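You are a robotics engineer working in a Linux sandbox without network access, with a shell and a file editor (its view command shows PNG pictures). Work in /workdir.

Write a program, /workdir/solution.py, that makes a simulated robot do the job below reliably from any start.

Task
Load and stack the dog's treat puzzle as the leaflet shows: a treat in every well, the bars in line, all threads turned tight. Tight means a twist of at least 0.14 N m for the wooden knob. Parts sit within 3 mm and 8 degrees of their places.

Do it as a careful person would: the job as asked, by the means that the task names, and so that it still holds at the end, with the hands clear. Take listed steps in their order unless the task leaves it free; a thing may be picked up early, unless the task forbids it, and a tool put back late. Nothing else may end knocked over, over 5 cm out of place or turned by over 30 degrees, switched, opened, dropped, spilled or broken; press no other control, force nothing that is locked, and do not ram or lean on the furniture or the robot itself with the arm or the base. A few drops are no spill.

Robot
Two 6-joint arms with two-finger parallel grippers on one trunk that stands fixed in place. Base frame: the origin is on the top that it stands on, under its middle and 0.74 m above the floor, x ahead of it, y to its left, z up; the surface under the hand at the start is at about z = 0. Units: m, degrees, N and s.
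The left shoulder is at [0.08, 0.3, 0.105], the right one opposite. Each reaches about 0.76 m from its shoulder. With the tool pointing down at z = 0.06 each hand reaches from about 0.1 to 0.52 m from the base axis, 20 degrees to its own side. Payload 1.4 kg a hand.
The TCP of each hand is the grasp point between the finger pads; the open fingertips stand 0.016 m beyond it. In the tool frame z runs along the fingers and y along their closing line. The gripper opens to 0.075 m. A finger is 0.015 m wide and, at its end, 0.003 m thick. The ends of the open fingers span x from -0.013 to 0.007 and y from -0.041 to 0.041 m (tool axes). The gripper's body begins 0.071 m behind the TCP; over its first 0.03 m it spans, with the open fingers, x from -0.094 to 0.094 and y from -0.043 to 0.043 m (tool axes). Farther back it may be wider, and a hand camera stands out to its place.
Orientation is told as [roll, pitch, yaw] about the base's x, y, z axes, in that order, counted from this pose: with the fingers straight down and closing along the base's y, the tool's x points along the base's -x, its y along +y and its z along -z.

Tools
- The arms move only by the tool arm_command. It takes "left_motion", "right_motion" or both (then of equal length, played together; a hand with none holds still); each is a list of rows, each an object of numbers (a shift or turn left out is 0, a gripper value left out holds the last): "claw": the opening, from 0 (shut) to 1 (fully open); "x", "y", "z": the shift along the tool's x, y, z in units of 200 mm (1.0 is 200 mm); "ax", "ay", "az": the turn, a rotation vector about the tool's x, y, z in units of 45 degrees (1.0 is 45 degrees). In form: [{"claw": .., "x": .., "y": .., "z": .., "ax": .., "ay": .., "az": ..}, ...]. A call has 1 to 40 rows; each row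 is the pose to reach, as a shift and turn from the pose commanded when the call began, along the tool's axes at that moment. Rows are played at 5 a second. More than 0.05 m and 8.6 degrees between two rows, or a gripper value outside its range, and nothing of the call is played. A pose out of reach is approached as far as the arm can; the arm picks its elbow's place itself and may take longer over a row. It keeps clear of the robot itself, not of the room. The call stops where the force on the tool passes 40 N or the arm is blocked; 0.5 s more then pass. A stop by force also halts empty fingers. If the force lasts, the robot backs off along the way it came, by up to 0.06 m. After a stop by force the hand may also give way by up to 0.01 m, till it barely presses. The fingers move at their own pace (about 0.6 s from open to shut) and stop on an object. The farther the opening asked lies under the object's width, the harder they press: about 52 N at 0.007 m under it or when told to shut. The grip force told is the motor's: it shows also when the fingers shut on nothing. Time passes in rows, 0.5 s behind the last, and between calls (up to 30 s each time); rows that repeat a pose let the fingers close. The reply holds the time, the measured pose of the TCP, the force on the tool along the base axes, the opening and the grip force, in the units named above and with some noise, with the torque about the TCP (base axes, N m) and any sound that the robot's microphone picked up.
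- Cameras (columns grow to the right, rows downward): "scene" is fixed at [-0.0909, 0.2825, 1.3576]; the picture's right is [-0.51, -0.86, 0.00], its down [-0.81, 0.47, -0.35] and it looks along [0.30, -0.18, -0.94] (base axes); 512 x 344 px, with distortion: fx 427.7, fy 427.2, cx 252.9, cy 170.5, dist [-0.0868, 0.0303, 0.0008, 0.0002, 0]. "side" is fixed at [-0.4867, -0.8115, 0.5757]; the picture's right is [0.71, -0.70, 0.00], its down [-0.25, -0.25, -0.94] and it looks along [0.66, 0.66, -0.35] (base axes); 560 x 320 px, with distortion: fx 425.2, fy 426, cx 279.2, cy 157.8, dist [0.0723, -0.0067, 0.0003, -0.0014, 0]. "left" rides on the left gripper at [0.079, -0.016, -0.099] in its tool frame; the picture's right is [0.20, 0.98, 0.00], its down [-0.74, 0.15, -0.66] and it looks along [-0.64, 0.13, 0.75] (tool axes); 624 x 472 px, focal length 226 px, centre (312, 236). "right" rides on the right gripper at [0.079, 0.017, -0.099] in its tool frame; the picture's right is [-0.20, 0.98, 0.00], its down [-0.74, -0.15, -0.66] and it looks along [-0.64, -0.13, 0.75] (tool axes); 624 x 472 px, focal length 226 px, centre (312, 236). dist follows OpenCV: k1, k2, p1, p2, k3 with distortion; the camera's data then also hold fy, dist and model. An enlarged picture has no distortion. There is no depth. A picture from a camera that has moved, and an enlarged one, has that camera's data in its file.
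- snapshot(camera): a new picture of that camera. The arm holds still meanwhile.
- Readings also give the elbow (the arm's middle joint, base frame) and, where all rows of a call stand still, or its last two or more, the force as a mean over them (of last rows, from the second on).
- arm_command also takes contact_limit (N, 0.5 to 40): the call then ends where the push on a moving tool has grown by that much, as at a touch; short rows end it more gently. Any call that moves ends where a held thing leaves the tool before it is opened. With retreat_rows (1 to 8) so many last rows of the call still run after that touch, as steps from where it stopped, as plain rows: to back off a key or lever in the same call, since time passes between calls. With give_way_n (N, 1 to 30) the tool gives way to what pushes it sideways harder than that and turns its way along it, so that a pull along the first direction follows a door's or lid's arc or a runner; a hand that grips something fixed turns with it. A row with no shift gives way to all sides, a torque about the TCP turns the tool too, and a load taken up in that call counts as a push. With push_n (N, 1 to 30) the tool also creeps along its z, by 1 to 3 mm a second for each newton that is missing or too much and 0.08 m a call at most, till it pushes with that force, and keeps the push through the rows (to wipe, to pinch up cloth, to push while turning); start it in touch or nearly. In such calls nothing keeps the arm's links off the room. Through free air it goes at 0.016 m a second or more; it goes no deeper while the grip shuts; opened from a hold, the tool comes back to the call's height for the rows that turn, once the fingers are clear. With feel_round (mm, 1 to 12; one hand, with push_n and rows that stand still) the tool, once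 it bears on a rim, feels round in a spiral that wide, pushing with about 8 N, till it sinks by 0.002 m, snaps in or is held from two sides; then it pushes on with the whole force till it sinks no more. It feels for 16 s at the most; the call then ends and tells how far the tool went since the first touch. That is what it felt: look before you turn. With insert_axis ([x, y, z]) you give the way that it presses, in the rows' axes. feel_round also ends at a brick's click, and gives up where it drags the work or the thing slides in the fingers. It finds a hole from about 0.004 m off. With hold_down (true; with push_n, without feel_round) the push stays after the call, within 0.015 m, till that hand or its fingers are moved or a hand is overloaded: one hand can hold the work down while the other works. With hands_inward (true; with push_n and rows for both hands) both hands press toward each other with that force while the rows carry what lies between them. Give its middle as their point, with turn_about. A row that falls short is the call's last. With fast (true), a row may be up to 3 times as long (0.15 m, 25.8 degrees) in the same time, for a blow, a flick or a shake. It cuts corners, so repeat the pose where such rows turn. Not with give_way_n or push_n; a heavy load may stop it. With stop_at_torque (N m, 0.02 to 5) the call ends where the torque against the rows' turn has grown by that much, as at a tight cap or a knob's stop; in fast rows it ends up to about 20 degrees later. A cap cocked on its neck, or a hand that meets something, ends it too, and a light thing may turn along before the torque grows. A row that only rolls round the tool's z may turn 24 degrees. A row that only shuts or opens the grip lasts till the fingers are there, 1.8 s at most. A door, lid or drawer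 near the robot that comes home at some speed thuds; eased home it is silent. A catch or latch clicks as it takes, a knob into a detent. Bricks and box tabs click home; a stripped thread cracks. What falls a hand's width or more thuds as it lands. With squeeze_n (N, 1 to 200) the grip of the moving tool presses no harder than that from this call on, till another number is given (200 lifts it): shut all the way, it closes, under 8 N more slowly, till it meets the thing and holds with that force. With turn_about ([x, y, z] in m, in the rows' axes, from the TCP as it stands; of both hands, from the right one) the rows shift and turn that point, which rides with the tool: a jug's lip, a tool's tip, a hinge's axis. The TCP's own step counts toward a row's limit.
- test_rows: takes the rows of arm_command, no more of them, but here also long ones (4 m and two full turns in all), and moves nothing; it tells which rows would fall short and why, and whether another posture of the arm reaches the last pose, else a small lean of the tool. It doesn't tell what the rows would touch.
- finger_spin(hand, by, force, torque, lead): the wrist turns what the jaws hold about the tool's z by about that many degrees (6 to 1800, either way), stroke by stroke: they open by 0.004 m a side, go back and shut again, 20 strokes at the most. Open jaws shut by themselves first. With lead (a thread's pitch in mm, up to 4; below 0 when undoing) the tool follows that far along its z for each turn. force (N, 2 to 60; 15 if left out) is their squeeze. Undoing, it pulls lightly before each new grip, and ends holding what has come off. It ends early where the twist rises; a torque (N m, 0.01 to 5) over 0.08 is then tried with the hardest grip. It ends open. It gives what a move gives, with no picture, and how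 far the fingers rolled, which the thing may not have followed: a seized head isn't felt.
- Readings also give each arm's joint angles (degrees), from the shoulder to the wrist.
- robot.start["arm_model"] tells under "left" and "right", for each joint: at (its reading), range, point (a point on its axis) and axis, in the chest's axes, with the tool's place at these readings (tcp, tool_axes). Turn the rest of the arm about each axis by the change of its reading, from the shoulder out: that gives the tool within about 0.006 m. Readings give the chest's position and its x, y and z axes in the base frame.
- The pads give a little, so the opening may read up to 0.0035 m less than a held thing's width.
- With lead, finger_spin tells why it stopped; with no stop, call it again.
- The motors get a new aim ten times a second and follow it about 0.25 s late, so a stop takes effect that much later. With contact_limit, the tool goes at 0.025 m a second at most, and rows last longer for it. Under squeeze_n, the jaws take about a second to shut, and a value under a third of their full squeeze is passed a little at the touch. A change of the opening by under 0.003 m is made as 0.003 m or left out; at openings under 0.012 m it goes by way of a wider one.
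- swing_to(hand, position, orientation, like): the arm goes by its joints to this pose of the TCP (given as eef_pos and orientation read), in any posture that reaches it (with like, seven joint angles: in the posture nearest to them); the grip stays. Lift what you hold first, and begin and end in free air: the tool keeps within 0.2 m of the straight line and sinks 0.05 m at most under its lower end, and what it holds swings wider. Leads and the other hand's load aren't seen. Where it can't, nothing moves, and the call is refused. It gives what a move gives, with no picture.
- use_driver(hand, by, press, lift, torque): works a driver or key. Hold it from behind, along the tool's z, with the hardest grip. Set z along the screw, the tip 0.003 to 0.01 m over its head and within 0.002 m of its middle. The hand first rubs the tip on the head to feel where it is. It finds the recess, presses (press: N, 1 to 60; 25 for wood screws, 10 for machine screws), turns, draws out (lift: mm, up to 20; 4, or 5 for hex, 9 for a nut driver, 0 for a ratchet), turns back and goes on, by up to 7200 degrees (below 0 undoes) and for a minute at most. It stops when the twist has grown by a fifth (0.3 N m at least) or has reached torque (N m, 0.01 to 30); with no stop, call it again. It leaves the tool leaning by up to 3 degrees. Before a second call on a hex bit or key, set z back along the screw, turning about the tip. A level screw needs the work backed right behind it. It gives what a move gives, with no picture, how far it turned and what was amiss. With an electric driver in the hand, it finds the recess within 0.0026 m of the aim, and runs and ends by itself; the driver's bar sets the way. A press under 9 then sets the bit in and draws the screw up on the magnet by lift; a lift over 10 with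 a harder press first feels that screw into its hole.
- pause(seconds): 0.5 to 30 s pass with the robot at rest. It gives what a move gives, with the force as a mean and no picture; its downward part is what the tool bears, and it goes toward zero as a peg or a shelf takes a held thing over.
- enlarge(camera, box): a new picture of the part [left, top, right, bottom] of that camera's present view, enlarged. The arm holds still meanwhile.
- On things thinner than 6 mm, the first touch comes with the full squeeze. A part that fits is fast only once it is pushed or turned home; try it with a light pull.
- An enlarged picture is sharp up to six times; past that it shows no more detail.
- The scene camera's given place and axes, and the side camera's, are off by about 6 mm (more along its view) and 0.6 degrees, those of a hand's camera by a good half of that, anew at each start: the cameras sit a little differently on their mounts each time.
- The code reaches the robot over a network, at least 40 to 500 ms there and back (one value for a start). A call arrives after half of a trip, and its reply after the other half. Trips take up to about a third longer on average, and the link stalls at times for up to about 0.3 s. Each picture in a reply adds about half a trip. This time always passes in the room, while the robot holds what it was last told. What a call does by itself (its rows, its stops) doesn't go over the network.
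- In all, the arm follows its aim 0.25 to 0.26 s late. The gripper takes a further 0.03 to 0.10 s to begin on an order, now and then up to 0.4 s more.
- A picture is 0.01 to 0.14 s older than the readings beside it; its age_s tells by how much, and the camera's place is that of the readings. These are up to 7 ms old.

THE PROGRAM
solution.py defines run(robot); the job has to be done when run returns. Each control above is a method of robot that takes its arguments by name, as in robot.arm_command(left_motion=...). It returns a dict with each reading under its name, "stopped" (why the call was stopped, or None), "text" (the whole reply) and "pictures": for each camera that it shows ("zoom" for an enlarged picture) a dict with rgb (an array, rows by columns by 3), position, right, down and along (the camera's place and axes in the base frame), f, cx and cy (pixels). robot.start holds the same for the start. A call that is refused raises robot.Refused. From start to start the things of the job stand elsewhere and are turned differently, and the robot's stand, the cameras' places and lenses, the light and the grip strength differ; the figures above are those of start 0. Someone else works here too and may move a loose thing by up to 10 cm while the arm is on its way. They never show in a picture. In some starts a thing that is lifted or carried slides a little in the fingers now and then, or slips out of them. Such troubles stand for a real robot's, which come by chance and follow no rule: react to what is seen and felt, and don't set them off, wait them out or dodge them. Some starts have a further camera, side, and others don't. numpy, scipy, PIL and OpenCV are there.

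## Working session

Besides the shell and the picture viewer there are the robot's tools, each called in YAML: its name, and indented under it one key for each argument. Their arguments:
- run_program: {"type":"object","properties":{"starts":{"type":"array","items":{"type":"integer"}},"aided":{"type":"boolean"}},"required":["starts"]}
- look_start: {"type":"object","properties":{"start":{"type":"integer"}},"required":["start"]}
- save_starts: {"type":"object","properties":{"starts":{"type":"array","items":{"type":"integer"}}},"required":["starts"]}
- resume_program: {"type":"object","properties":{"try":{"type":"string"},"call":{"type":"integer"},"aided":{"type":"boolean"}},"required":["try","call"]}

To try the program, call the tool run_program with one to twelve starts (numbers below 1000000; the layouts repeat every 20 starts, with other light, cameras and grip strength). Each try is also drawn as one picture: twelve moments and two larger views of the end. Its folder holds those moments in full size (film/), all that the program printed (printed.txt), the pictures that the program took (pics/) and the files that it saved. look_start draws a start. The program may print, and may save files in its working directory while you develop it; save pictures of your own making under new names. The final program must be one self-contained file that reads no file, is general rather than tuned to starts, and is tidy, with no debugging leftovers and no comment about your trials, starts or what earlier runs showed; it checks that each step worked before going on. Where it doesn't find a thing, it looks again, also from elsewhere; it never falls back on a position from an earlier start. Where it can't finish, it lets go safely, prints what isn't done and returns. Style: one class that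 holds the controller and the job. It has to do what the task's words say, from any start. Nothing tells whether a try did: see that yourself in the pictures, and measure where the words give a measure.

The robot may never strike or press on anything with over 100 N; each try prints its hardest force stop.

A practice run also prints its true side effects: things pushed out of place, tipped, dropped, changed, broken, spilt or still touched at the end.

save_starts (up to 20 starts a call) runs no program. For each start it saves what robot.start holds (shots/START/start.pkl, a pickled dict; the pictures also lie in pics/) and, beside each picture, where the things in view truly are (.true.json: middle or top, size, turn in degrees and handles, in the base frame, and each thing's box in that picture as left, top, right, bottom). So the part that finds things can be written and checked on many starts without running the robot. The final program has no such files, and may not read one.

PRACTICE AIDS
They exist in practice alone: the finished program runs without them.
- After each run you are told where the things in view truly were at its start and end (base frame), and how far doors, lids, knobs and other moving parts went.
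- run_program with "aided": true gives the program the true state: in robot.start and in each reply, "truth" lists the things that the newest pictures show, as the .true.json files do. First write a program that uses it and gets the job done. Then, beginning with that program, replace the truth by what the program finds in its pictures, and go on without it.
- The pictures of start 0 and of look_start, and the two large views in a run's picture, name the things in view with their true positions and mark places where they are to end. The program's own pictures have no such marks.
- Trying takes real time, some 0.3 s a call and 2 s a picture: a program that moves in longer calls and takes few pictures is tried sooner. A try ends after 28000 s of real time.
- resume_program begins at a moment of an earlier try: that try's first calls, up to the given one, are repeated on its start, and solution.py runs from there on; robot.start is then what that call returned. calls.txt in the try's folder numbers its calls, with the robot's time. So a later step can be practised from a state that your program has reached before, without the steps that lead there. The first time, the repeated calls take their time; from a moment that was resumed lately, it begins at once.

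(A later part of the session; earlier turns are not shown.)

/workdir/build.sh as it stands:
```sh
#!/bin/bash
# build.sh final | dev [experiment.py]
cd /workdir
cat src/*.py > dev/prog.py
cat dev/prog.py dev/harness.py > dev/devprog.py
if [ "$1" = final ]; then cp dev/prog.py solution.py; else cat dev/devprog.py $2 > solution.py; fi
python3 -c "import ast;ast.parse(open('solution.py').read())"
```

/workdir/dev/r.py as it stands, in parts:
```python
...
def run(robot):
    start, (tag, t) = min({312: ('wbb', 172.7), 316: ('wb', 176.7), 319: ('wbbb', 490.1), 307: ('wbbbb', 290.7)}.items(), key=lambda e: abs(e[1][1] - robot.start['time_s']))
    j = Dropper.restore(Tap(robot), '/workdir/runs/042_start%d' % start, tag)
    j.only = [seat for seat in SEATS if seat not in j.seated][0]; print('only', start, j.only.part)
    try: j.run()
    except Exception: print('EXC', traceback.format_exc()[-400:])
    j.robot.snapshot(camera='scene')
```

resume_program:
  try: "042_start312"
  call: 82
  aided: true

```text
start 312: the program ran to its end; ended at 173 s after 1 calls; force stops 0; side effects: none; picture: runs/043_start312/film.png
truly, at the start (base frame, m): treat puzzle base middle [0.299, -0.03, 0.049], turned 29.0 degrees; beige dog treat middle [0.406, -0.252, 0.011], turned -71.0 degrees; beige dog treat middle [0.305, -0.373, 0.011], turned -4.0 degrees; blue treat bar middle [0.38, 0.23, 0.015], turned -90.0 degrees; brown dog treat middle [0.318, -0.321, 0.011], turned 31.0 degrees; brown dog treat middle [0.297, -0.264, 0.011], turned -168.0 degrees; yellow treat bar middle [0.465, 0.23, 0.015], turned -90.0 degrees; green dog treat middle [0.337, -0.441, 0.007], turned 33.0 degrees; green dog treat middle [0.391, -0.38, 0.011], turned -178.0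 degrees; red cover bar middle [0.295, 0.23, 0.011], turned -90.0 degrees; wooden knob middle [0.464, -0.3, 0.02], turned 96.0 degrees; dog treat tray middle [0.382, -0.309, 0.007], turned -84.0 degrees; puzzle parts tray middle [0.38, 0.23, 0.007], turned -90.0 degrees; leaflet middle [0.639, -0.051, 0.133], turned -91.0 degrees
truly, at the end (base frame, m): treat puzzle base middle [0.299, -0.03, 0.049], turned 29.0 degrees; beige dog treat middle [0.238, -0.062, 0.018], turned 29.0 degrees; beige dog treat middle [0.359, 0.003, 0.018], turned 29.0 degrees; blue treat bar middle [0.281, 0.051, 0.027], turned 24.0 degrees; brown dog treat middle [0.318, -0.321, 0.011], turned 31.0 degrees; brown dog treat middle [0.297, -0.264, 0.011], turned -168.0 degrees; yellow treat bar middle [0.465, 0.23, 0.015], turned -90.0 degrees; green dog treat middle [0.337, -0.441, 0.007], turned 33.0 degrees; green dog treat middle [0.391, -0.38, 0.011], turned -178.0 degrees; red cover bar middle [0.295, 0.23, 0.011], turned -90.0 degrees; wooden knob middle [0.464, -0.3, 0.02], turned 96.0 degrees; puzzle parts tray middle [0.38, 0.23, 0.007], turned -90.0 degrees; leaflet middle [0.639, -0.051, 0.133], turned -91.0 degrees; dog treat tray middle [0.382, -0.309, 0.007], turned -84.0 degrees
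only 312 blue bar
EXC tion.py", line 1542, in run
    self.work()
    ~~~~~~~~~^^
  File "solution.py", line 1634, in work
    s.checkpoint('w')
    ~~~~~~~~~~~~^^^^^
  File "solution.py", line 1643, in checkpoint
    pickle.dump((d, s.robot.n, extra), open(f, 'wb'))
    ~~~~~~~~~~~^^^^^^^^^^^^^^^^^^^^^^^^^^^^^^^^^^^^^^
_pickle.PicklingError: Can't pickle <class '<run_path>.Seat'>: import of module '<run_path>' failed
```

resume_program:
  try: "042_start316"
  call: 72
  aided: true

```text
start 316: the program ran to its end; ended at 178 s after 1 calls; force stops 0; side effects: none; picture: runs/044_start316/film.png
truly, at the start (base frame, m): treat puzzle base middle [0.27, 0.055, 0.049], turned 21.0 degrees; beige dog treat middle [0.291, -0.211, 0.011], turned 164.0 degrees; beige dog treat middle [0.276, -0.299, 0.011], turned -93.0 degrees; blue treat bar middle [0.28, 0.33, 0.015], turned -90.0 degrees; brown dog treat middle [0.193, -0.158, 0.011], turned 87.0 degrees; brown dog treat middle [0.271, -0.107, 0.007], turned 122.0 degrees; yellow treat bar middle [0.365, 0.33, 0.015], turned -90.0 degrees; green dog treat middle [0.248, -0.179, 0.011], turned -95.0 degrees; green dog treat middle [0.335, -0.347, 0.007], turned -68.0 degrees; red cover bar middle [0.195, 0.33, 0.011], turned -90.0 degrees; wooden knob middle [0.352, -0.225, 0.02], turned 90.0 degrees; puzzle parts tray middle [0.28, 0.33, 0.007], turned -90.0 degrees; dog treat tray middle [0.27, -0.225, 0.007], turned -90.0 degrees; leaflet middle [0.533, 0.043, 0.133], turned -90.0 degrees
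truly, at the end (base frame, m): treat puzzle base middle [0.27, 0.055, 0.049], turned 21.0 degrees; beige dog treat middle [0.334, 0.079, 0.018], turned -159.0 degrees; beige dog treat middle [0.207, 0.031, 0.018], turned -159.0 degrees; blue treat bar middle [0.266, 0.143, 0.024], turned -159.0 degrees; brown dog treat middle [0.193, -0.158, 0.011], turned 88.0 degrees; brown dog treat middle [0.271, -0.107, 0.007], turned 122.0 degrees; yellow treat bar middle [0.365, 0.33, 0.015], turned -90.0 degrees; green dog treat middle [0.248, -0.179, 0.011], turned -95.0 degrees; green dog treat middle [0.335, -0.347, 0.007], turned -68.0 degrees; red cover bar middle [0.195, 0.33, 0.011], turned -90.0 degrees; wooden knob middle [0.352, -0.225, 0.02], turned 90.0 degrees; puzzle parts tray middle [0.28, 0.33, 0.007], turned -90.0 degrees; leaflet middle [0.533, 0.043, 0.133], turned -90.0 degrees; dog treat tray middle [0.27, -0.225, 0.007], turned -90.0 degrees
only 316 blue bar
EXC tion.py", line 1542, in run
    self.work()
    ~~~~~~~~~^^
  File "solution.py", line 1634, in work
    s.checkpoint('w')
    ~~~~~~~~~~~~^^^^^
  File "solution.py", line 1643, in checkpoint
    pickle.dump((d, s.robot.n, extra), open(f, 'wb'))
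    ~~~~~~~~~~~^^^^^^^^^^^^^^^^^^^^^^^^^^^^^^^^^^^^^^
_pickle.PicklingError: Can't pickle <class '<run_path>.Seat'>: import of module '<run_path>' failed
```

```bash
cd /workdir && sed -i 's/    j.only = \[seat/    Dropper.only = [seat/' dev/r.py && ./build.sh dev dev/r.py && cat dev/harness.py
```

```text
# ======== development harness ========
import pickle, time, os, traceback, copy
np.set_printoptions(suppress=True, linewidth=220, precision=1)
class Tap:
    def __init__(s, robot):
        s.r = robot; s.start = robot.start; s.Refused = robot.Refused; s.n = 0; s.truth = robot.start.get('truth')
        s.f = open('replies.pkl', 'wb'); s.dump('start', {}, robot.start)
    def dump(s, name, kw, r):
        r = dict(r); r['pictures'] = {c: dict(p, rgb=cv2.imencode('.png', p['rgb'])[1]) for c, p in r.get('pictures', {}).items()}
        pickle.dump((name, kw, r), s.f); s.f.flush()
    def __getattr__(s, name):
        def call(**kw):
            s.n += 1
            r = getattr(s.r, name)(**kw); s.dump(name, kw, r)
            if r.get('pictures') and r.get('truth'): s.truth = r['truth']
            extra = {k: v for k, v in r.items() if not k.startswith(('left_', 'right_', 'chest', 'time_s', 'text', 'pictures', 'truth', 'taken', 'stops so far')) and 'joints allow' not in k and v and name != 'enlarge'}
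            if extra: LOG('   !!', s.n, name, extra)
            return r
        return call
_log = []; _ims = {}
def LOG(*a):
    if not _log: _log.append(open('log.txt', 'w', buffering=1))
    _log[0].write(' '.join(map(str, a)) + '\n')
def PS(T): return '%s %s' % (T[:3, 3] * 1e3, np.degrees([lean(T), heading(T)]))
class Dev(TreatPuzzleJob):
    save_fits = True
    def follow(s, hand, path, opening=None, touching=False, **o):
        ok = super().follow(hand, path, opening, touching, **o)
        G, T = s.tool_at(hand, path[-1]), s.pose(hand)
        LOG('  mv', s.robot.n, hand[0], len(path), 'T' if touching else '', G[:3, 3] * 1e3, 'err', (T - G)[:3, 3] * 1e3, np.degrees(rotvec_of(T @ inverse(G))), 'F', s.reply[hand + '_force'], 'op', s.opening(hand))
        return ok
    def set_grip(s, hand, opening, **o):
        super().set_grip(hand, opening, **o); LOG('  grip', s.robot.n, hand[0], round(opening, 4), '->', s.opening(hand), s.reply[hand + '_grip_force'])
    def view(s, camera, points, margin):
        v = super().view(camera, points, margin); v.n = s.robot.n; return v
    def truth_of(s, n):
        P = s.pose(n); c = [t for t in s.robot.truth or [] if all(w in t['name'].split() for w in n.split() if not w.isdigit())]
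        if not c or s.things[n].parent in HANDS and 0: return ''
        t = min(c, key=lambda t: np.linalg.norm(t['centre'] - P[:3, 3])); mid = apply(P, np.array([0, 0, t['size'][2] / 2]))[0]
        return 'vs truth %s yaw %.1f tilt %s' % ((mid - t['centre']) * 1e3, wrap(np.degrees(heading(P)) - t['yaw'], 180), t['tilt'])
    def fit(s, view, n):
        if s.save_fits: s.checkpoint('f%03d' % s.robot.n, (view, n))
        share, state, cov = super().fit(view, n)
        old = s.state; C = view.camera
        if _ims.get('v') is not view: _ims['v'] = view; _ims['im'] = (255 * (np.clip(view.rgb[..., ::-1], 0, 255) / 255) ** .8).astype(np.uint8).copy()
        im = _ims['im']
        A = inverse(s.camera_pose(C)) @ s.pose(n); s.state = state; B = inverse(s.camera_pose(C)) @ s.pose(n)
        E = s.visible_edges(view, n)
        LOG('  see', s.robot.n, C[0], n, len(E), 'q=%.2f' % share, PS(s.pose(n)), 'moved', s.camera_pose(C)[:3, :3] @ (B - A)[:3, 3] * 1e3, '' if n in HANDS else s.truth_of(n))
        for u in s.pixels(view, apply(B, E[:, 0])): cv2.circle(im, tuple(int(v) for v in u * 16), 10, (255, 255, 0) if share > .5 else (255, 0, 255), -1, cv2.LINE_AA, 4)
        s.state = old
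        cv2.putText(im, str(s.robot.n), (5, 25), 0, .9, (255, 255, 255), 2)
        os.makedirs('fits', exist_ok=True); cv2.imwrite('fits/%03d.jpg' % s.robot.n, im)
        return share, state, cov
    def find_leaflet(s, v):
        super().find_leaflet(v); LOG('  leaflet foot %.3f' % s.leaflet_foot, [(t['centre'], t['yaw']) for t in s.robot.truth or [] if t['name'] == 'leaflet'])
    def fill(s, seat):
        s.checkpoint('s%d' % SEATS.index(seat)); super().fill(seat)
    def choose_hold(s, name, *a):
        t = time.time(); r = super().choose_hold(name, *a); LOG('  plan', name, '%.2f' % r[0], *['%s ease %.2f turn %d/%g tilt %d op %.3f' % (h.hand, h.ease, h.key[2].turn, h.key[2].shift, h.key[3], h.opening) for h in r[1:] if h], '%.1fs' % (time.time() - t)); return r
    def enter(s, name, g):
        r = super().enter(name, g); LOG('  enter', name, g.kind, g.view.camera, '%.2f' % g.score, r and PS(s.pose(name)) + s.truth_of(name)); return r
    def true_up(s, hand, name, seat):
        super().true_up(hand, name, seat); LOG('= seated', name, np.array(s.misfit(name, s.seat_pose(seat))) * [1e3, 1e3, 1], '@', s.robot.n)
    def observe(s, slopes, misses, noise):
        if len(slopes) == 1: b = s.pose('knob'); super().observe(slopes, misses, noise); LOG('= touch %.1f' % (misses[0] * 1e3), (s.pose('knob') - b)[:3, 3] * 1e3)
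        else: super().observe(slopes, misses, noise)
    def sink(s, hand, goal, tries=1):
        n = s.robot.n; r = super().sink(hand, goal, tries)
        if s.robot.n - n > 1 or not r or tries > 5: LOG('= sink', s.held_by(hand), r, s.robot.n - n, 'calls', np.array(s.misfit(s.held_by(hand), goal))[:2] * 1e3, '@', s.robot.n)
        return r
    def tighten(s, *a):
        r = super().tighten(*a); LOG('= twist %.2f' % r, 'tilt %.0f' % (180 - np.degrees(lean(a[1]))), a[0]); return r
    def finish(s):
        s.checkpoint('screw'); super().finish(); LOG('= knob', np.array(s.misfit('knob', s.seat_pose(SEATS[-1])))[:2] * 1e3)
    def work(s):
        s.checkpoint('w')
        try: super().work()
        except Exception as e: LOG('= TROUBLE', e, '@', s.robot.n, [f.name for f in traceback.extract_tb(e.__traceback__) if f.name != 'f'][3:]); raise
    def checkpoint(s, tag, extra=None):
        os.makedirs('ck', exist_ok=True); f = 'ck/%s.pkl' % tag
        while os.path.exists(f): f = f[:-4] + 'b.pkl'
        if extra: v = copy.copy(extra[0]); v.logs = None; v.rgb = cv2.imencode('.png', np.clip(np.rint(v.rgb), 0, 255).astype(np.uint8))[1]; extra = (v, extra[1])
        else: LOG('== checkpoint', tag, 'call', s.robot.n)
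        d = {k: v for k, v in s.__dict__.items() if k != 'robot'}; d['seated'] = {tuple(k): v for k, v in s.seated.items()}; d['attempts'] = Counter(); d['reply'] = {k: v for k, v in s.reply.items() if k != 'pictures'}
        pickle.dump((d, s.robot.n, extra), open(f, 'wb'))
    @classmethod
    def restore(cls, robot, folder, tag):
        s = cls.__new__(cls); d, n, extra = pickle.load(open('%s/ck/%s.pkl' % (folder, tag), 'rb')); s.kinds = {k: v[0] for k, v in SORTS.items()}; s.__dict__.update(d); s.robot = robot; robot.n = n; s.seated = {Seat(*k): v for k, v in s.seated.items()}
        s.origin = getattr(s, 'origin', None) or ('/workdir/runs/010_start8' if '012_' in folder else os.path.abspath(folder))
        robot.start = pickle.load(open(s.origin + '/replies.pkl', 'rb'))[2]
        for p in robot.start['pictures'].values(): p['rgb'] = cv2.imdecode(p['rgb'], 1)
        if extra: extra[0].rgb = cv2.imdecode(extra[0].rgb, 1).astype(np.float32)
        return (s, *extra) if extra else s
def _traced(name):
    def f(s, *a, **k):
        LOG('>', name, *[x for x in a if isinstance(x, (str, int))], '@', s.robot.n, 't', s.reply['time_s'])
        return getattr(TreatPuzzleJob, name)(s, *a, **k)
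    return f
for _n in ('survey', 'pick', 'place', 'take', 'straighten', 'inspect', 'put_down', 'let_go', 'calibrate', 'free_spot', 'approach', 'set_upright'):
    if hasattr(TreatPuzzleJob, _n): setattr(Dev, _n, _traced(_n))
def run(robot):
    j = Dev(Tap(robot))
    try: j.run()
    except Exception: LOG(traceback.format_exc()); print('EXC', traceback.format_exc()[-300:])
    j.checkpoint('end')
    if robot.start.get('truth'): j.robot.snapshot(camera='scene')
```

```bash
cd /workdir && cat src/00_head.py src/10_core.py
```

```text
"""Loads and stacks the dog's treat puzzle.

The scene camera finds the things. Edge models of the parts, fitted to the pictures, feed one Kalman
filter that holds the poses of all things together with the errors of the arms and cameras. The arms
are driven in joint space with their friction compensated, and every step is checked by eye.
"""
from collections import Counter, namedtuple
from contextlib import suppress
from types import SimpleNamespace

import cv2
import numpy as np
from scipy.ndimage import distance_transform_edt
from scipy.optimize import linprog
from scipy.spatial.transform import Rotation

HANDS = ("left", "right")
DOWN = np.diag([-1.0, 1.0, -1.0, 1.0])
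FULL_OPENING = 0.075
JOINTS = [0, 1, 3, 4, 5, 6]
FRICTION_LAG = np.radians([0.38, 0, 0.55, 0.38, 0.3, 0.3])
LAG_PER_METRE_OF_REACH = np.radians([0, 1.8, 0, 0, 0, 0])
LEAST_ELBOW_BEND = np.radians(36)
SHOULDER_PLAY = np.radians(0.14)
WOBBLE = np.radians([0.08, 0.05, 0.05, 0.1, 0.1, 0.1])
NUDGE = 1e-6

WORKSPACE = np.array([[0.08, 0.6], [-0.51, 0.6]])
WELL_OFFSET = 0.068
WELL_DEPTH = 0.017
POST_TOP = 0.099
TRAY_FLOOR = 0.004
FINGERTIP = np.array([0.003, 0, 0.016])

# Colours as the logarithms of red over green and of green over blue; the glossy bars' are taken pale, as in glare.
COLOURS = {"beige": (0.28, 0.5), "brown": (0.49, 0.35), "green": (-0.2, 0.75), "grey": (0.06, 0.1),
           "blue": (-0.25, -0.33), "yellow": (0.2, 0.95), "red": (0.72, 0.1)}
# Each thing's kind and colour.
SORTS = {"treat tray": ("treat tray", "grey"), "parts tray": ("parts tray", "grey"), "base": ("base", "beige"),
         "blue bar": ("bar", "blue"), "yellow bar": ("bar", "yellow"), "red bar": ("cover", "red"),
         "knob": ("knob", "beige"),
         **{f"{colour} treat {i}": ("treat", colour) for colour in ("beige", "brown", "green") for i in (1, 2)}}
FURNISHINGS = ("treat tray", "parts tray", "base")
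BARS = ("blue bar", "yellow bar", "red bar")
LARGE = FURNISHINGS + BARS

# The leaflet's steps: what goes on what, how far along its length and how far above its underside.
Seat = namedtuple("Seat", "part support along height")
SEATS = [Seat("beige treat", "base", WELL_OFFSET, 0.028 - WELL_DEPTH),
         Seat("beige treat", "base", -WELL_OFFSET, 0.028 - WELL_DEPTH),
         Seat("blue bar", "base", 0, 0.028),
         Seat("brown treat", "blue bar", WELL_OFFSET, 0.022 - WELL_DEPTH),
         Seat("brown treat", "blue bar", -WELL_OFFSET, 0.022 - WELL_DEPTH),
         Seat("yellow bar", "base", 0, 0.05),
         Seat("green treat", "yellow bar", WELL_OFFSET, 0.022 - WELL_DEPTH),
         Seat("green treat", "yellow bar", -WELL_OFFSET, 0.022 - WELL_DEPTH),
         Seat("red bar", "base", 0, 0.072),
         Seat("knob", "base", 0, 0.086)]
COVER_SEAT, KNOB_SEAT = SEATS[-2:]

# Ways to take each kind of part: the tool's turn, the fingertips' shift and height, the part's width there, the room
# to leave between it and the two fingers, and the tool's tilts about the closing line (best first). The first way also
# serves to put the part in its seat; the others get it out of a tight spot.
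Grip = namedtuple("Grip", "turn shift tip width plays tilts")
TREAT_PLAYS = ((0.0075, 0.0075), (0.004, 0.004), (0.0018, 0.007), (0.007, 0.0018))
BAR_PLAYS = ((0.008, 0.008), (0.003, 0.012), (0.012, 0.003))
GRIPS = {"treat": [Grip(0, 0, 0.004, 0.017, TREAT_PLAYS, (20, 15, 25, 10, 30, 35, 0, -12)),
                   Grip(90, 0, 0.0045, 0.035, TREAT_PLAYS, (20, 10, 30, 0, -12)),
                   Grip(90, 0.003, 0.0045, 0.035, TREAT_PLAYS, (20, 10, 30, 0)),
                   Grip(0, 0, 0.007, 0.0125, TREAT_PLAYS[2:], (20, 10))],
         **{kind: [Grip(0, shift, tip, 0.056, BAR_PLAYS, (10, 0, 20, 30, -12))
                   for tip in tips for shift in (0, 0.035, -0.035, 0.06, -0.06)]
            for kind, tips in (("bar", (0.005, 0.012)), ("cover", (0.004, 0.008)))},
         "knob": [Grip(0, -0.003, 0.007, 0.035, ((0.01, 0.01), (0.005, 0.005)), (0, 10, 20, 30))],
         **{kind: [Grip(90, 0, tip, 0.035, TREAT_PLAYS, (35, 30, 40)),
                   Grip(-90, -0.003, tip, 0.035, TREAT_PLAYS, (-20, -15, -25))]
            for kind, tip in (("toppled treat", 0.0045), ("toppled knob", 0.009))}}
RIGHTING_TURN = np.radians(57)
HOVER = {"treat": 0.03, "bar": 0.035, "cover": 0.035, "knob": 0.04}
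# A treat is held lightly, so that no finger wedges itself between its lobes.
SQUEEZE = {"treat": 12, "bar": 200, "cover": 200, "knob": 30}
Hold = namedtuple("Hold", "ease key hand grasp opening")
NEAR_VIEW = (0.17, 0.19, 0.21)
FAR_VIEW = (0.26, 0.24, 0.22)

ALLOWED_SHIFT = 0.003
ALLOWED_TURN = 8
THREAD_LENGTH = 0.008
HALF_STROKE = np.radians(100)
LEAST_TWIST = 0.2
FINAL_TWIST = 0.28
MOST_SETBACKS = 6


def frame(position=(0, 0, 0), rotvec=(0, 0, 0)):
    """Homogeneous transforms; leading dimensions are kept."""
    position, rotvec = np.broadcast_arrays(np.asarray(position, float), np.asarray(rotvec, float))
    pose = np.tile(np.eye(4), position.shape[:-1] + (1, 1))
    pose[..., :3, :3] = Rotation.from_rotvec(rotvec.reshape(-1, 3).copy()).as_matrix().reshape(rotvec.shape + (3,))
    pose[..., :3, 3] = position
    return pose


def turn(axis, angle):
    return frame(rotvec=np.multiply.outer(angle, np.eye(3)["xyz".index(axis)]))


def up(height):
    return frame(np.multiply.outer(height, [0, 0, 1]))


def disc(x, y, radius, bottom, top):
    return (x, y, radius, radius, radius, bottom, top)


def shape(solids, holes=(), spacing=0.005, fillet=0.0, folds=2):
    """Upright prisms (x, y, half length, half width, corner radius, bottom, top) grown by a fillet, less holes."""
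    small, (bottom, top) = solids[0][2] < 0.02, solids[0][5:]
    return SimpleNamespace(solids=solids, holes=holes, spacing=spacing, fillet=fillet, small=small,
                           height=top + fillet, rim=(bottom + top) / 2 if small else top, posture=np.eye(4),
                           symmetries=turn("z", np.arange(folds) * 2 * np.pi / folds))


def toppled(form, degrees, middle, folds):
    """A small shape rolled onto its side, with its middle at the given height."""
    posture = up(middle) @ turn("x", np.radians(degrees)) @ up(-form.rim)
    return SimpleNamespace(**dict(vars(form), posture=posture, rim=middle, height=1.5 * middle,
                                  symmetries=form.symmetries[:folds]))


def wells(top):
    return [disc(side * WELL_OFFSET, 0, 0.022, top - WELL_DEPTH, top) for side in (1, -1)]


def tray(half_length, half_width):
    return shape([(0, 0, half_length, half_width, 0.012, 0.002, 0.0135)],
                 [(0, 0, half_length - 0.0025, half_width - 0.0025, 0.006, TRAY_FLOOR, 0.014)], 0.006, 0.0005)


SHAPES = {
    "base": shape([(0, 0, 0.12, 0.055, 0.025, 0.003, 0.028), disc(0, 0, 0.006, 0.028, 0.085),
                   disc(0, 0, 0.004, 0.087, POST_TOP)], wells(0.028)),
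    "bar": shape([(0, 0, 0.1, 0.028, 0.0205, 0, 0.022)], wells(0.022) + [disc(0, 0, 0.0066, -0.01, 0.022)]),
    "cover": shape([(0, 0, 0.1, 0.028, 0.0205, 0, 0.014)], [disc(0, 0, 0.0066, -0.01, 0.014)]),
    "treat": shape([(0, 0, 0.0125, 0.0031, 0.001, 0.0025, 0.0105)]
                   + [disc(x, y, 0.0029, 0.0025, 0.0105) for x in (-0.0119, 0.0119) for y in (-0.0041, 0.0041)],
                   spacing=0.0008, fillet=0.0025),
    "knob": shape([disc(0, 0, 0.0143, 0.018, 0.0285), disc(0, 0, 0.009, 0.0022, 0.016)],
                  spacing=0.0015, fillet=0.003, folds=12),
    "treat tray": tray(0.1195, 0.0995),
    "parts tray": tray(0.1345, 0.1245),
}
SHAPES["toppled treat"] = toppled(SHAPES["treat"], 90, 0.0095, folds=2)
SHAPES["toppled knob"] = toppled(SHAPES["knob"], 68, 0.0194, folds=1)

# Straight stretches of one finger's outline, in the tool frame with y counted from its pad.
FINGER_EDGES = 1e-3 * np.array([[[6.8, 3.55, 11], [6.8, 6.77, -7]],
                                [[7.05, 9.57, -17], [7.15, 17.46, -36]],
                                [[-16.5, 0.17, 2], [-37.9, 1.56, -22]],
                                [[6.1, 0.5, 16], [6.1, 1.1, 16]]])
# Cuts through one finger: z, least x, greatest x, thickness.
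FINGER_CUTS = 1e-3 * np.array([[16, -0.5, 6.3, 2.7], [2, -16.5, 6.8, 5.2], [-13, -30, 7, 8], [-27, -43, 7, 13.7],
                               [-42, -68, 7, 20], [-48, -94, 7, 22], [-60, -94, 7, 22]])


def inverse(pose):
    return np.linalg.inv(pose)


def rotvec_of(pose):
    return Rotation.from_matrix(pose[..., :3, :3].reshape(-1, 3, 3)).as_rotvec().reshape(pose.shape[:-2] + (3,))


def heading(pose):
    return np.arctan2(pose[..., 1, 0], pose[..., 0, 0])


def lean(pose):
    return np.arccos(np.clip(pose[..., 2, 2], -1, 1))


def wrap(angle, period=2 * np.pi):
    return (angle + period / 2) % period - period / 2


def apply(pose, points):
    return points @ np.swapaxes(pose[..., :3, :3], -1, -2) + pose[..., None, :3, 3]


def unit(vectors):
    return vectors / (np.linalg.norm(vectors, axis=-1, keepdims=True) + 1e-12)


def prism_distance(prism, points):
    x, y, half_length, half_width, radius, bottom, top = prism
    along = np.abs(points[..., 0] - x) - half_length + radius
    across = np.abs(points[..., 1] - y) - half_width + radius
    side = np.hypot(np.maximum(along, 0), np.maximum(across, 0)) + np.minimum(np.maximum(along, across), 0) - radius
    end = np.maximum(bottom - points[..., 2], points[..., 2] - top)
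    return np.hypot(np.maximum(side, 0), np.maximum(end, 0)) + np.minimum(np.maximum(side, end), 0)


def shape_distance(form, points):
    """Signed distance of points, given in the shape's own frame."""
    points = apply(inverse(form.posture), points)
    distance = np.min([prism_distance(solid, points) for solid in form.solids], axis=0) - form.fillet
    for hole in form.holes:
        distance = np.maximum(distance, -prism_distance(hole[:6] + (1.0,), points))
    return distance


def outline(prism, spacing):
    """Points around a prism at height 0 and their outward normals."""
    x, y, half_length, half_width, radius = prism[:5]
    core = np.array([half_length - radius, half_width - radius, 0])
    count = max(4, round(np.pi / 2 * radius / spacing))
    points, normals = [], []
    for quarter in range(4):
        angles = (quarter + np.append(np.arange(count) + 0.5, [count, count + 0.5]) / count) * np.pi / 2
        ways = np.stack([np.cos(angles), np.sin(angles), 0 * angles], axis=1)
        corner, following = core * np.sign(ways[0]), core * np.sign(ways[-1])
        steps = round(np.linalg.norm(following - corner) / spacing)
        points += [corner] * count + [corner + (following - corner) * (i + 0.5) / steps for i in range(steps)]
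        normals += list(ways[:count]) + [ways[count]] * steps
    return np.array(points) + radius * np.array(normals) + [x, y, 0], np.array(normals)


def footprint(form):
    """Points around a shape's underside, a little way in from its edge."""
    rings = [(*outline(solid, min(2 * form.spacing, 0.003)), [0, 0, height])
             for solid in form.solids[:None if form.small else 1] for height in solid[5:]]
    points = np.vstack([points - (0.001 if form.small else 0.007) * normals + lift for points, normals, lift in rings])
    return np.unique(apply(form.posture, points) * [1, 1, 0], axis=0)


def sight_gap(form, points, eye):
    """How closely the eye's lines of sight through points pass a shape."""
    return shape_distance(form, points[:, None] + np.linspace(-0.03, 0.03, 31)[:, None] * unit(eye)).min(axis=1)


def edge_points(form, eye):
    """The edges that an eye may see, as rows of point, tangent and outward direction."""
    rows, z, eye = [], np.array([0, 0, 1.0]), apply(inverse(form.posture), eye)[0]
    for solid in form.solids:
        points, normals = outline(solid, form.spacing)
        bottom, top = solid[5:]
        facing = np.sum((eye - points) * normals, axis=1)
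        for height, way in ((bottom, -z), (top, z)):
            beyond = (eye - z * height) @ way
            outward = unit(normals * abs(beyond) + np.outer(np.abs(facing), way))
            rows.append(np.stack([points + z * height, np.cross(z, normals), outward], axis=1)[facing * beyond < 0])
        if not form.fillet:
            rows.append(np.stack([points + z * top, np.cross(z, normals), normals], axis=1)[facing > 0])
        offset = eye - [solid[0], solid[1], eye[2]]
        if solid[2] == solid[4] and np.linalg.norm(offset) > 2 * solid[4]:
            for side in (1, -1):
                normal = turn("z", side * np.arccos(solid[4] / np.linalg.norm(offset)))[:3, :3] @ unit(offset)
                for height in np.arange(bottom + form.spacing, top - form.spacing / 2, 1.5 * form.spacing):
                    rows.append([[[solid[0], solid[1], height] + solid[4] * normal, z, normal]])
    for hole in [] if form.fillet else form.holes:
        points, normals = outline(hole, 0.6 * form.spacing)
        rows.append(np.stack([points + z * hole[6], np.cross(z, normals), z + 0 * normals], axis=1))
    rows = np.concatenate(rows) @ form.posture[:3, :3].T
    rows[:, 0] += form.posture[:3, 3] + form.fillet * rows[:, 2]
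    return rows


class TreatPuzzleJob:
    """The controller and the job."""

    def __init__(self, robot):
        self.robot = robot
        self.reply = robot.start
        self.random = np.random.default_rng(0)
        self.arms, self.mounts = {}, {"scene": self.stated_camera("scene")}
        for hand in HANDS:
            self.set_up_arm(hand)
        self.seated, self.tight = {}, False
        self.attempts = Counter()
        self.forget_all()

    # ---- Kinematics ----

    def set_up_arm(self, hand):
        """Reduces the arm's model to a planar linkage, with points written as radius + i * height."""
        start = self.robot.start
        model = start["arm_model"][hand]
        joints = np.radians(model["at"])[JOINTS]
        points = np.array(model["point"])[JOINTS] + start["chest position"]
        axes = np.array(model["axis"])[JOINTS]
        tool = frame(np.add(model["tcp"], start["chest position"]), rotvec_of(np.transpose(model["tool_axes"])))
        wrist = points[4] + axes[4] * np.dot(points[5] - points[4], axes[4])
        linkage = np.vstack([points[1:4], wrist]) - points[0]
        linkage = linkage @ np.cross(axes[1], [0, 0, 1]) + 1j * linkage[:, 2]
        self.arms[hand] = SimpleNamespace(
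            foot=points[0], shoulder=linkage[0], links=np.diff(linkage) * np.exp(1j * np.cumsum(joints[1:4])),
            signs=np.sign([axes[0, 2], axes[4, 0], axes[5, 2]]), tip=tool[:3, :3].T @ (tool[:3, 3] - wrist),
            limits=np.radians(model["range"])[JOINTS].T, joints=joints, command=tool, load=np.zeros(6), source=None)
        self.mounts[hand] = inverse(tool) @ self.stated_camera(hand)

    def forward(self, hand, joints):
        """The tool's pose as the robot reads it at these joint angles."""
        arm = self.arms[hand]
        pitches = np.cumsum(joints[..., 1:4], axis=-1)
        wrist = arm.shoulder + np.sum(arm.links * np.exp(-1j * pitches), axis=-1)
        return (frame(arm.foot) @ turn("z", arm.signs[0] * joints[..., 0])
                @ frame(np.stack([wrist.real, 0 * wrist.real, wrist.imag], axis=-1))
                @ turn("y", pitches[..., 2] - np.pi) @ turn("x", arm.signs[1] * (joints[..., 4] - np.pi / 2))
                @ turn("z", arm.signs[2] * joints[..., 5]) @ DOWN @ frame(arm.tip))

    def backward(self, hand, pose):
        """The joint angles at which the robot reads this pose, whether within their limits or not."""
        arm = self.arms[hand]
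        wrist = frame(-arm.foot) @ pose @ frame(-arm.tip) @ DOWN
        swing = np.arctan2(wrist[..., 1, 3], wrist[..., 0, 3])
        wrist = turn("z", -swing) @ wrist
        pitch = np.arctan2(wrist[..., 0, 2], wrist[..., 2, 2]) + np.pi
        tilt = -np.arcsin(np.clip(wrist[..., 1, 2], -1, 1))
        roll = np.arctan2(wrist[..., 1, 0], wrist[..., 1, 1])
        span = wrist[..., 0, 3] + 1j * wrist[..., 2, 3] - arm.shoulder - arm.links[2] * np.exp(-1j * pitch)
        upper, fore = np.abs(arm.links[:2])
        rise = np.arccos(np.clip((upper ** 2 + np.abs(span) ** 2 - fore ** 2) / (2 * upper * np.abs(span)), -1, 1))
        elbow = upper * np.exp(1j * (np.angle(span) + rise))
        second = np.angle(arm.links[0] / elbow)
        third = wrap(np.angle(arm.links[1] / (span - elbow)) - second)
        return np.stack([arm.signs[0] * swing, second, third, pitch - second - third,
                         arm.signs[1] * tilt + np.pi / 2, arm.signs[2] * roll], axis=-1)

    def arm_errors(self, hand, joints, state):
        """The estimated joint errors and the displacement of the whole arm."""
        arm, errors = self.arms[hand], state[..., self.slots[hand]]
        reach = np.sum(arm.links * np.exp(-1j * np.cumsum(joints[..., 1:4], axis=-1)), axis=-1).real
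        sag = (np.radians(0.25) + errors[..., 12]) * (reach / 0.3 - 1)
        offsets = errors[..., :6] + state[..., self.slots[hand + " wobble"]] + np.multiply.outer(sag, np.eye(6)[1])
        # A wrong zero of the wrist's pitch turns the hand about its fingertips rather than about the joint.
        shift = errors[..., 6:9] + np.multiply.outer(errors[..., 3], [0.24, 0, -0.045])
        return offsets, frame(arm.foot + shift, errors[..., 9:12]) @ frame(-arm.foot)

    def tool_at(self, hand, joints, state=None):
        """Where the tool truly is at these joint angles."""
        offsets, displacement = self.arm_errors(hand, joints, self.state if state is None else state)
        return displacement @ self.forward(hand, joints + offsets)

    def joints_for(self, hand, pose):
        """The joint angles that truly put the tool at this pose."""
        joints = self.backward(hand, inverse(self.arm_errors(hand, np.zeros(6), self.state)[1]) @ pose)
        return joints - self.arm_errors(hand, joints, self.state)[0]

    def stretch(self, hand, pose):
        return np.linalg.norm(pose[..., :2, 3] - self.arms[hand].foot[:2], axis=-1)

    def joint_room(self, hand, joints):
        """How far the joints are from a limit, in degrees; 4 mm from the robot's own body count as a degree."""
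        arm = self.arms[hand]
        spheres = apply(self.forward(hand, joints), np.array([[0.091, self.mounts[hand][1, 3], -0.088],
                                                              [-0.038, 0, -0.05]]))
        from_foot = np.linalg.norm(spheres - np.clip(spheres, [*arm.foot[:2], 0], [*arm.foot[:2], 0.09]), axis=-1)
        from_trunk = np.linalg.norm(spheres[..., :2], axis=-1)
        body = np.minimum(from_foot - [0.077, 0.14], from_trunk - [0.05, 0.09]).min(axis=-1)
        limits = np.minimum(joints - arm.limits[0], arm.limits[1] - joints).min(axis=-1)
        return np.minimum(np.degrees(np.minimum(limits, joints[..., 2] - LEAST_ELBOW_BEND)), body / 0.004)

    # ---- What is believed about the things ----

    def forget_all(self):
        self.state, self.covariance, self.slots = np.zeros(0), np.zeros((0, 0)), {}
        self.things, self.missing, self.last_seen = {}, set(SORTS), {}
        self.kinds = {name: kind for name, (kind, _) in SORTS.items()}
        self.leaflet_foot, self.calibrated = np.inf, False
        self.reset_belief("scene mount", np.r_[0.005, 0.005, 0.009, np.radians([0.5, 0.5, 0.5])])
        for hand in HANDS:
            # Errors: joint zeros, the foot's shift and tilt, the shoulder's sag, the camera's place on the hand.
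            self.reset_belief(hand, np.r_[np.radians([0.5, 0.3, 0.3, 3.5, 1.5, 2]), 0.005, 0.004, 0.005,
                                          np.radians([0.3, 0.5, 0.01, 0.15])])
            self.reset_belief(hand + " mount", np.r_[0.0025, 0.0025, 0.004, np.radians([0.25, 0.25, 0.25])])
            self.reset_belief(hand + " wobble", WOBBLE)

    def reset_belief(self, name, spread):
        if name not in self.slots:
            self.slots[name] = np.arange(len(spread)) + len(self.state)
            self.state = np.pad(self.state, (0, len(spread)))
            self.covariance = np.pad(self.covariance, (0, len(spread)))
        self.fade_belief(name, 0, spread)

    def fade_belief(self, name, kept, spread):
        slot = self.slots[name]
        self.state[slot] *= kept
        self.covariance[slot, :] *= kept
        self.covariance[:, slot] *= kept
        self.covariance[slot, slot] += (1 - kept ** 2) * np.square(spread)

    def believe(self, name, pose, millimetres, degrees, parent=None):
        """Enters a thing at a pose in the base frame; from now on it rides with its parent, a hand or a thing."""
        self.things[name] = SimpleNamespace(parent=parent, anchor=inverse(self.pose(parent)) @ pose)
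        self.reset_belief(name, np.r_[1e-3 * np.array(millimetres), np.radians(degrees)])

    def doubt(self, name, millimetres, degrees):
        """Allows for a thing having moved."""
        slot = self.slots[name]
        self.covariance[slot, slot] += np.square(np.r_[1e-3 * np.array(millimetres), np.radians(degrees)])

    def miss(self, name):
        """Notes that a thing has gone from where it was believed to be."""
        self.missing.add(name)
        self.last_seen[name] = self.pose(name)[:3, 3]

    @staticmethod
    def nudged(state):
        """A state with each of its entries nudged in turn, and last as it is: for taking slopes."""
        return state + NUDGE * np.eye(len(state) + 1, len(state))

    def observe(self, slopes, misses, noise):
        """A filter update from a few measured numbers."""
        spread = slopes @ self.covariance
        gain = np.linalg.solve(spread @ slopes.T + noise ** 2 * np.eye(len(slopes)), spread).T
        self.state, self.covariance = self.state + gain @ misses, self.covariance - gain @ spread

    def pose(self, name, state=None):
        """The true pose of a hand's tool, or of the middle of a thing's underside."""
        state = self.state if state is None else state
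        if name is None:
            return np.eye(4)
        if name in HANDS:
            return self.tool_at(name, self.arms[name].joints, state)
        thing, error = self.things[name], state[..., self.slots[name]]
        return self.pose(thing.parent, state) @ thing.anchor @ frame(error[..., :3], error[..., 3:])

    def form(self, name):
        return SHAPES[self.kinds[name]]

    def upright(self, name):
        return self.kinds[name] == SORTS[name][0]

    def corners(self, name):
        """Points around the bottom and top of a thing, in its own frame."""
        form = self.form(name)
        rings = [(outline(solid, 0.01), height) for solid in form.solids
                 for height in (solid[5] - form.fillet, solid[6] + form.fillet)]
        return apply(form.posture, np.vstack([points + form.fillet * normals + [0, 0, height]
                                              for (points, normals), height in rings]))

    def held_by(self, hand):
        return next((name for name, thing in self.things.items() if thing.parent == hand), None)

    def opening(self, hand):
        return self.reply[hand + "_opening"]

    def present(self, ignored=()):
        return [name for name in self.things if name not in self.missing and name not in ignored]

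    def top_bar(self):
        """The topmost bar on the post, in a list that is empty while there is none."""
        return [name for name in BARS if name in self.seated.values()][-1:]

    def landmarks(self, name):
        """What tells a thing's place: the base is ever more hidden, so the top of its stack counts as well."""
        return [name] + (self.top_bar() if name == "base" else [])

    def distance_to(self, names, points):
        """The signed distance of points from the nearest of the things, up to 4 cm."""
        distance = np.full(points.shape[:-1], 0.04)
        for name in names:
            form, pose = self.form(name), self.pose(name)
            near = np.sum((points - pose[:3, 3]) ** 2, axis=-1) < (np.hypot(*form.solids[0][2:4]) + 0.06) ** 2
            distance[near] = np.minimum(distance[near], shape_distance(form, apply(inverse(pose), points[near])))
        return distance
```

resume_program:
  try: "042_start312"
  call: 82
  aided: true

```text
start 312: the program ran to its end; ended at 651 s after 224 calls; force stops 0; side effects: none; picture: runs/045_start312/film.png
truly, at the start (base frame, m): treat puzzle base middle [0.299, -0.03, 0.049], turned 29.0 degrees; beige dog treat middle [0.406, -0.252, 0.011], turned -71.0 degrees; beige dog treat middle [0.305, -0.373, 0.011], turned -4.0 degrees; blue treat bar middle [0.38, 0.23, 0.015], turned -90.0 degrees; brown dog treat middle [0.318, -0.321, 0.011], turned 31.0 degrees; brown dog treat middle [0.297, -0.264, 0.011], turned -168.0 degrees; yellow treat bar middle [0.465, 0.23, 0.015], turned -90.0 degrees; green dog treat middle [0.337, -0.441, 0.007], turned 33.0 degrees; green dog treat middle [0.391, -0.38, 0.011], turned -178.0 degrees; red cover bar middle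 [0.295, 0.23, 0.011], turned -90.0 degrees; wooden knob middle [0.464, -0.3, 0.02], turned 96.0 degrees; dog treat tray middle [0.382, -0.309, 0.007], turned -84.0 degrees; puzzle parts tray middle [0.38, 0.23, 0.007], turned -90.0 degrees; leaflet middle [0.639, -0.051, 0.133], turned -91.0 degrees
truly, at the end (base frame, m): treat puzzle base middle [0.299, -0.031, 0.049], turned 28.0 degrees; beige dog treat middle [0.238, -0.063, 0.018], turned 29.0 degrees; beige dog treat middle [0.36, 0.001, 0.018], turned 28.0 degrees; blue treat bar middle [0.286, 0.038, 0.028], turned 27.0 degrees; brown dog treat middle [0.318, -0.321, 0.011], turned 31.0 degrees; brown dog treat middle [0.297, -0.264, 0.011], turned -168.0 degrees; yellow treat bar middle [0.465, 0.23, 0.015], turned -90.0 degrees; green dog treat middle [0.337, -0.441, 0.007], turned 33.0 degrees; green dog treat middle [0.391, -0.38, 0.011], turned -178.0 degrees; red cover bar middle [0.295, 0.23, 0.011], turned -90.0 degrees; wooden knob middle [0.464, -0.3, 0.02], turned 96.0 degrees; puzzle parts tray middle [0.38, 0.23, 0.007], turned -90.0 degrees
only 312 blue bar
Setback: the blue bar isn't in the fingers
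Setback: the blue bar can't be found
Setback: the blue bar can't be found
Setback: the blue bar can't be found
Setback: the blue bar can't be found
Setback: the blue bar can't be found
Not done: placing a blue bar, placing a brown treat, placing a brown treat, placing a yellow bar, placing a green treat, placing a green treat, placing a red bar, placing a knob, tightening the knob.
```

resume_program:
  try: "042_start316"
  call: 72
  aided: true

```text
start 316: the program ran to its end; ended at 697 s after 196 calls; force stops 0; side effects: none; picture: runs/046_start316/film.png
truly, at the start (base frame, m): treat puzzle base middle [0.27, 0.055, 0.049], turned 21.0 degrees; beige dog treat middle [0.291, -0.211, 0.011], turned 164.0 degrees; beige dog treat middle [0.276, -0.299, 0.011], turned -93.0 degrees; blue treat bar middle [0.28, 0.33, 0.015], turned -90.0 degrees; brown dog treat middle [0.193, -0.158, 0.011], turned 87.0 degrees; brown dog treat middle [0.271, -0.107, 0.007], turned 122.0 degrees; yellow treat bar middle [0.365, 0.33, 0.015], turned -90.0 degrees; green dog treat middle [0.248, -0.179, 0.011], turned -95.0 degrees; green dog treat middle [0.335, -0.347, 0.007], turned -68.0 degrees; red cover bar middle [0.195, 0.33, 0.011], turned -90.0 degrees; wooden knob middle [0.352, -0.225, 0.02], turned 90.0 degrees; puzzle parts tray middle [0.28, 0.33, 0.007], turned -90.0 degrees; dog treat tray middle [0.27, -0.225, 0.007], turned -90.0 degrees; leaflet middle [0.533, 0.043, 0.133], turned -90.0 degrees
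truly, at the end (base frame, m): treat puzzle base middle [0.27, 0.055, 0.049], turned 21.0 degrees; beige dog treat middle [0.334, 0.079, 0.018], turned -159.0 degrees; beige dog treat middle [0.207, 0.031, 0.018], turned -159.0 degrees; blue treat bar middle [0.273, 0.129, 0.028], turned -159.0 degrees; brown dog treat middle [0.193, -0.158, 0.011], turned 88.0 degrees; brown dog treat middle [0.271, -0.107, 0.007], turned 122.0 degrees; yellow treat bar middle [0.365, 0.33, 0.015], turned -90.0 degrees; green dog treat middle [0.248, -0.179, 0.011], turned -95.0 degrees; green dog treat middle [0.335, -0.347, 0.007], turned -68.0 degrees; red cover bar middle [0.195, 0.33, 0.011], turned -90.0 degrees; wooden knob middle [0.352, -0.225, 0.02], turned 90.0 degrees; puzzle parts tray middle [0.28, 0.33, 0.007], turned -90.0 degrees; dog treat tray middle [0.27, -0.225, 0.007], turned -90.0 degrees
only 316 blue bar
Setback: the blue bar isn't in the fingers
Setback: no hold suits the blue bar
Setback: no hold suits the blue bar
Setback: the blue bar can't be found
Setback: the blue bar can't be found
Setback: the blue bar can't be found
Not done: placing a blue bar, placing a brown treat, placing a brown treat, placing a yellow bar, placing a green treat, placing a green treat, placing a red bar, placing a knob, tightening the knob.
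```

resume_program:
  try: "042_start319"
  call: 226
  aided: true

```text
start 319: the program ran to its end; ended at 577 s after 47 calls; force stops 0; side effects: none; picture: runs/047_start319/film.png
truly, at the start (base frame, m): treat puzzle base middle [0.318, -0.024, 0.049], turned 7.0 degrees; beige dog treat middle [0.374, -0.395, 0.007], turned -77.0 degrees; beige dog treat middle [0.275, -0.298, 0.011], turned 3.0 degrees; blue treat bar middle [0.38, 0.28, 0.015], turned -90.0 degrees; brown dog treat middle [0.333, -0.235, 0.011], turned -119.0 degrees; brown dog treat middle [0.35, -0.289, 0.011], turned -82.0 degrees; yellow treat bar middle [0.465, 0.28, 0.015], turned -90.0 degrees; green dog treat middle [0.442, -0.2, 0.011], turned 69.0 degrees; green dog treat middle [0.289, -0.156, 0.007], turned -18.0 degrees; red cover bar middle [0.295, 0.28, 0.011], turned -90.0 degrees; wooden knob middle [0.452, -0.275, 0.02], turned 90.0 degrees; puzzle parts tray middle [0.38, 0.28, 0.007], turned -90.0 degrees; dog treat tray middle [0.37, -0.275, 0.007], turned -90.0 degrees; leaflet middle [0.63, -0.01, 0.133], turned -90.0 degrees
truly, at the end (base frame, m): treat puzzle base middle [0.318, -0.024, 0.049], turned 7.0 degrees; beige dog treat middle [0.386, -0.016, 0.018], turned 7.0 degrees; beige dog treat middle [0.252, -0.032, 0.018], turned 7.0 degrees; blue treat bar middle [0.318, -0.024, 0.039], turned 7.0 degrees; brown dog treat middle [0.252, -0.032, 0.04], turned -172.0 degrees; brown dog treat middle [0.386, -0.016, 0.04], turned 7.0 degrees; yellow treat bar middle [0.319, -0.024, 0.061], turned 7.0 degrees; green dog treat middle [0.252, -0.032, 0.062], turned 7.0 degrees; green dog treat middle [0.387, -0.015,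 0.062], turned 7.0 degrees; red cover bar middle [0.318, -0.024, 0.079], turned 7.0 degrees; wooden knob middle [0.452, -0.275, 0.02], turned 90.0 degrees; puzzle parts tray middle [0.38, 0.28, 0.007], turned -90.0 degrees; dog treat tray middle [0.37, -0.275, 0.007], turned -90.0 degrees
only 319 red bar
The puzzle is loaded, in line and tight.
```

resume_program:
  try: "042_start307"
  call: 151
  aided: true

```text
start 307: the program ran to its end; ended at 373 s after 45 calls; force stops 0; side effects: none; picture: runs/048_start307/film.png
truly, at the start (base frame, m): treat puzzle base middle [0.317, 0.083, 0.049], turned 58.0 degrees; beige dog treat middle [0.356, -0.179, 0.011], turned 95.0 degrees; beige dog treat middle [0.255, -0.256, 0.011], turned 53.0 degrees; blue treat bar middle [0.33, 0.38, 0.015], turned -90.0 degrees; brown dog treat middle [0.238, -0.159, 0.011], turned -105.0 degrees; brown dog treat middle [0.277, -0.17, 0.011], turned 88.0 degrees; yellow treat bar middle [0.415, 0.38, 0.015], turned -90.0 degrees; green dog treat middle [0.314, -0.12, 0.011], turned 81.0 degrees; green dog treat middle [0.364, -0.266, 0.011], turned -30.0 degrees; red cover bar middle [0.245, 0.38, 0.011], turned -90.0 degrees; wooden knob middle [0.399, -0.191, 0.02], turned 88.0 degrees; puzzle parts tray middle [0.33, 0.38, 0.007], turned -90.0 degrees; dog treat tray middle [0.317, -0.188, 0.007], turned -92.0 degrees; leaflet middle [0.582, 0.068, 0.133], turned -90.0 degrees
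truly, at the end (base frame, m): treat puzzle base middle [0.364, 0.047, 0.049], turned 47.0 degrees; beige dog treat middle [0.319, -0.002, 0.018], turned 47.0 degrees; beige dog treat middle [0.412, 0.096, 0.018], turned 47.0 degrees; blue treat bar middle [0.364, 0.046, 0.039], turned 47.0 degrees; brown dog treat middle [0.238, -0.159, 0.011], turned -105.0 degrees; brown dog treat middle [0.277, -0.17, 0.011], turned 88.0 degrees; yellow treat bar middle [0.415, 0.38, 0.015], turned -90.0 degrees; green dog treat middle [0.314, -0.12, 0.011], turned 81.0 degrees; green dog treat middle [0.364, -0.266, 0.011], turned -30.0 degrees; red cover bar middle [0.245, 0.38, 0.011], turned -90.0 degrees; wooden knob middle [0.399, -0.191, 0.02], turned 88.0 degrees; puzzle parts tray middle [0.33, 0.38, 0.007], turned -90.0 degrees
only 307 blue bar
The puzzle is loaded, in line and tight.
```

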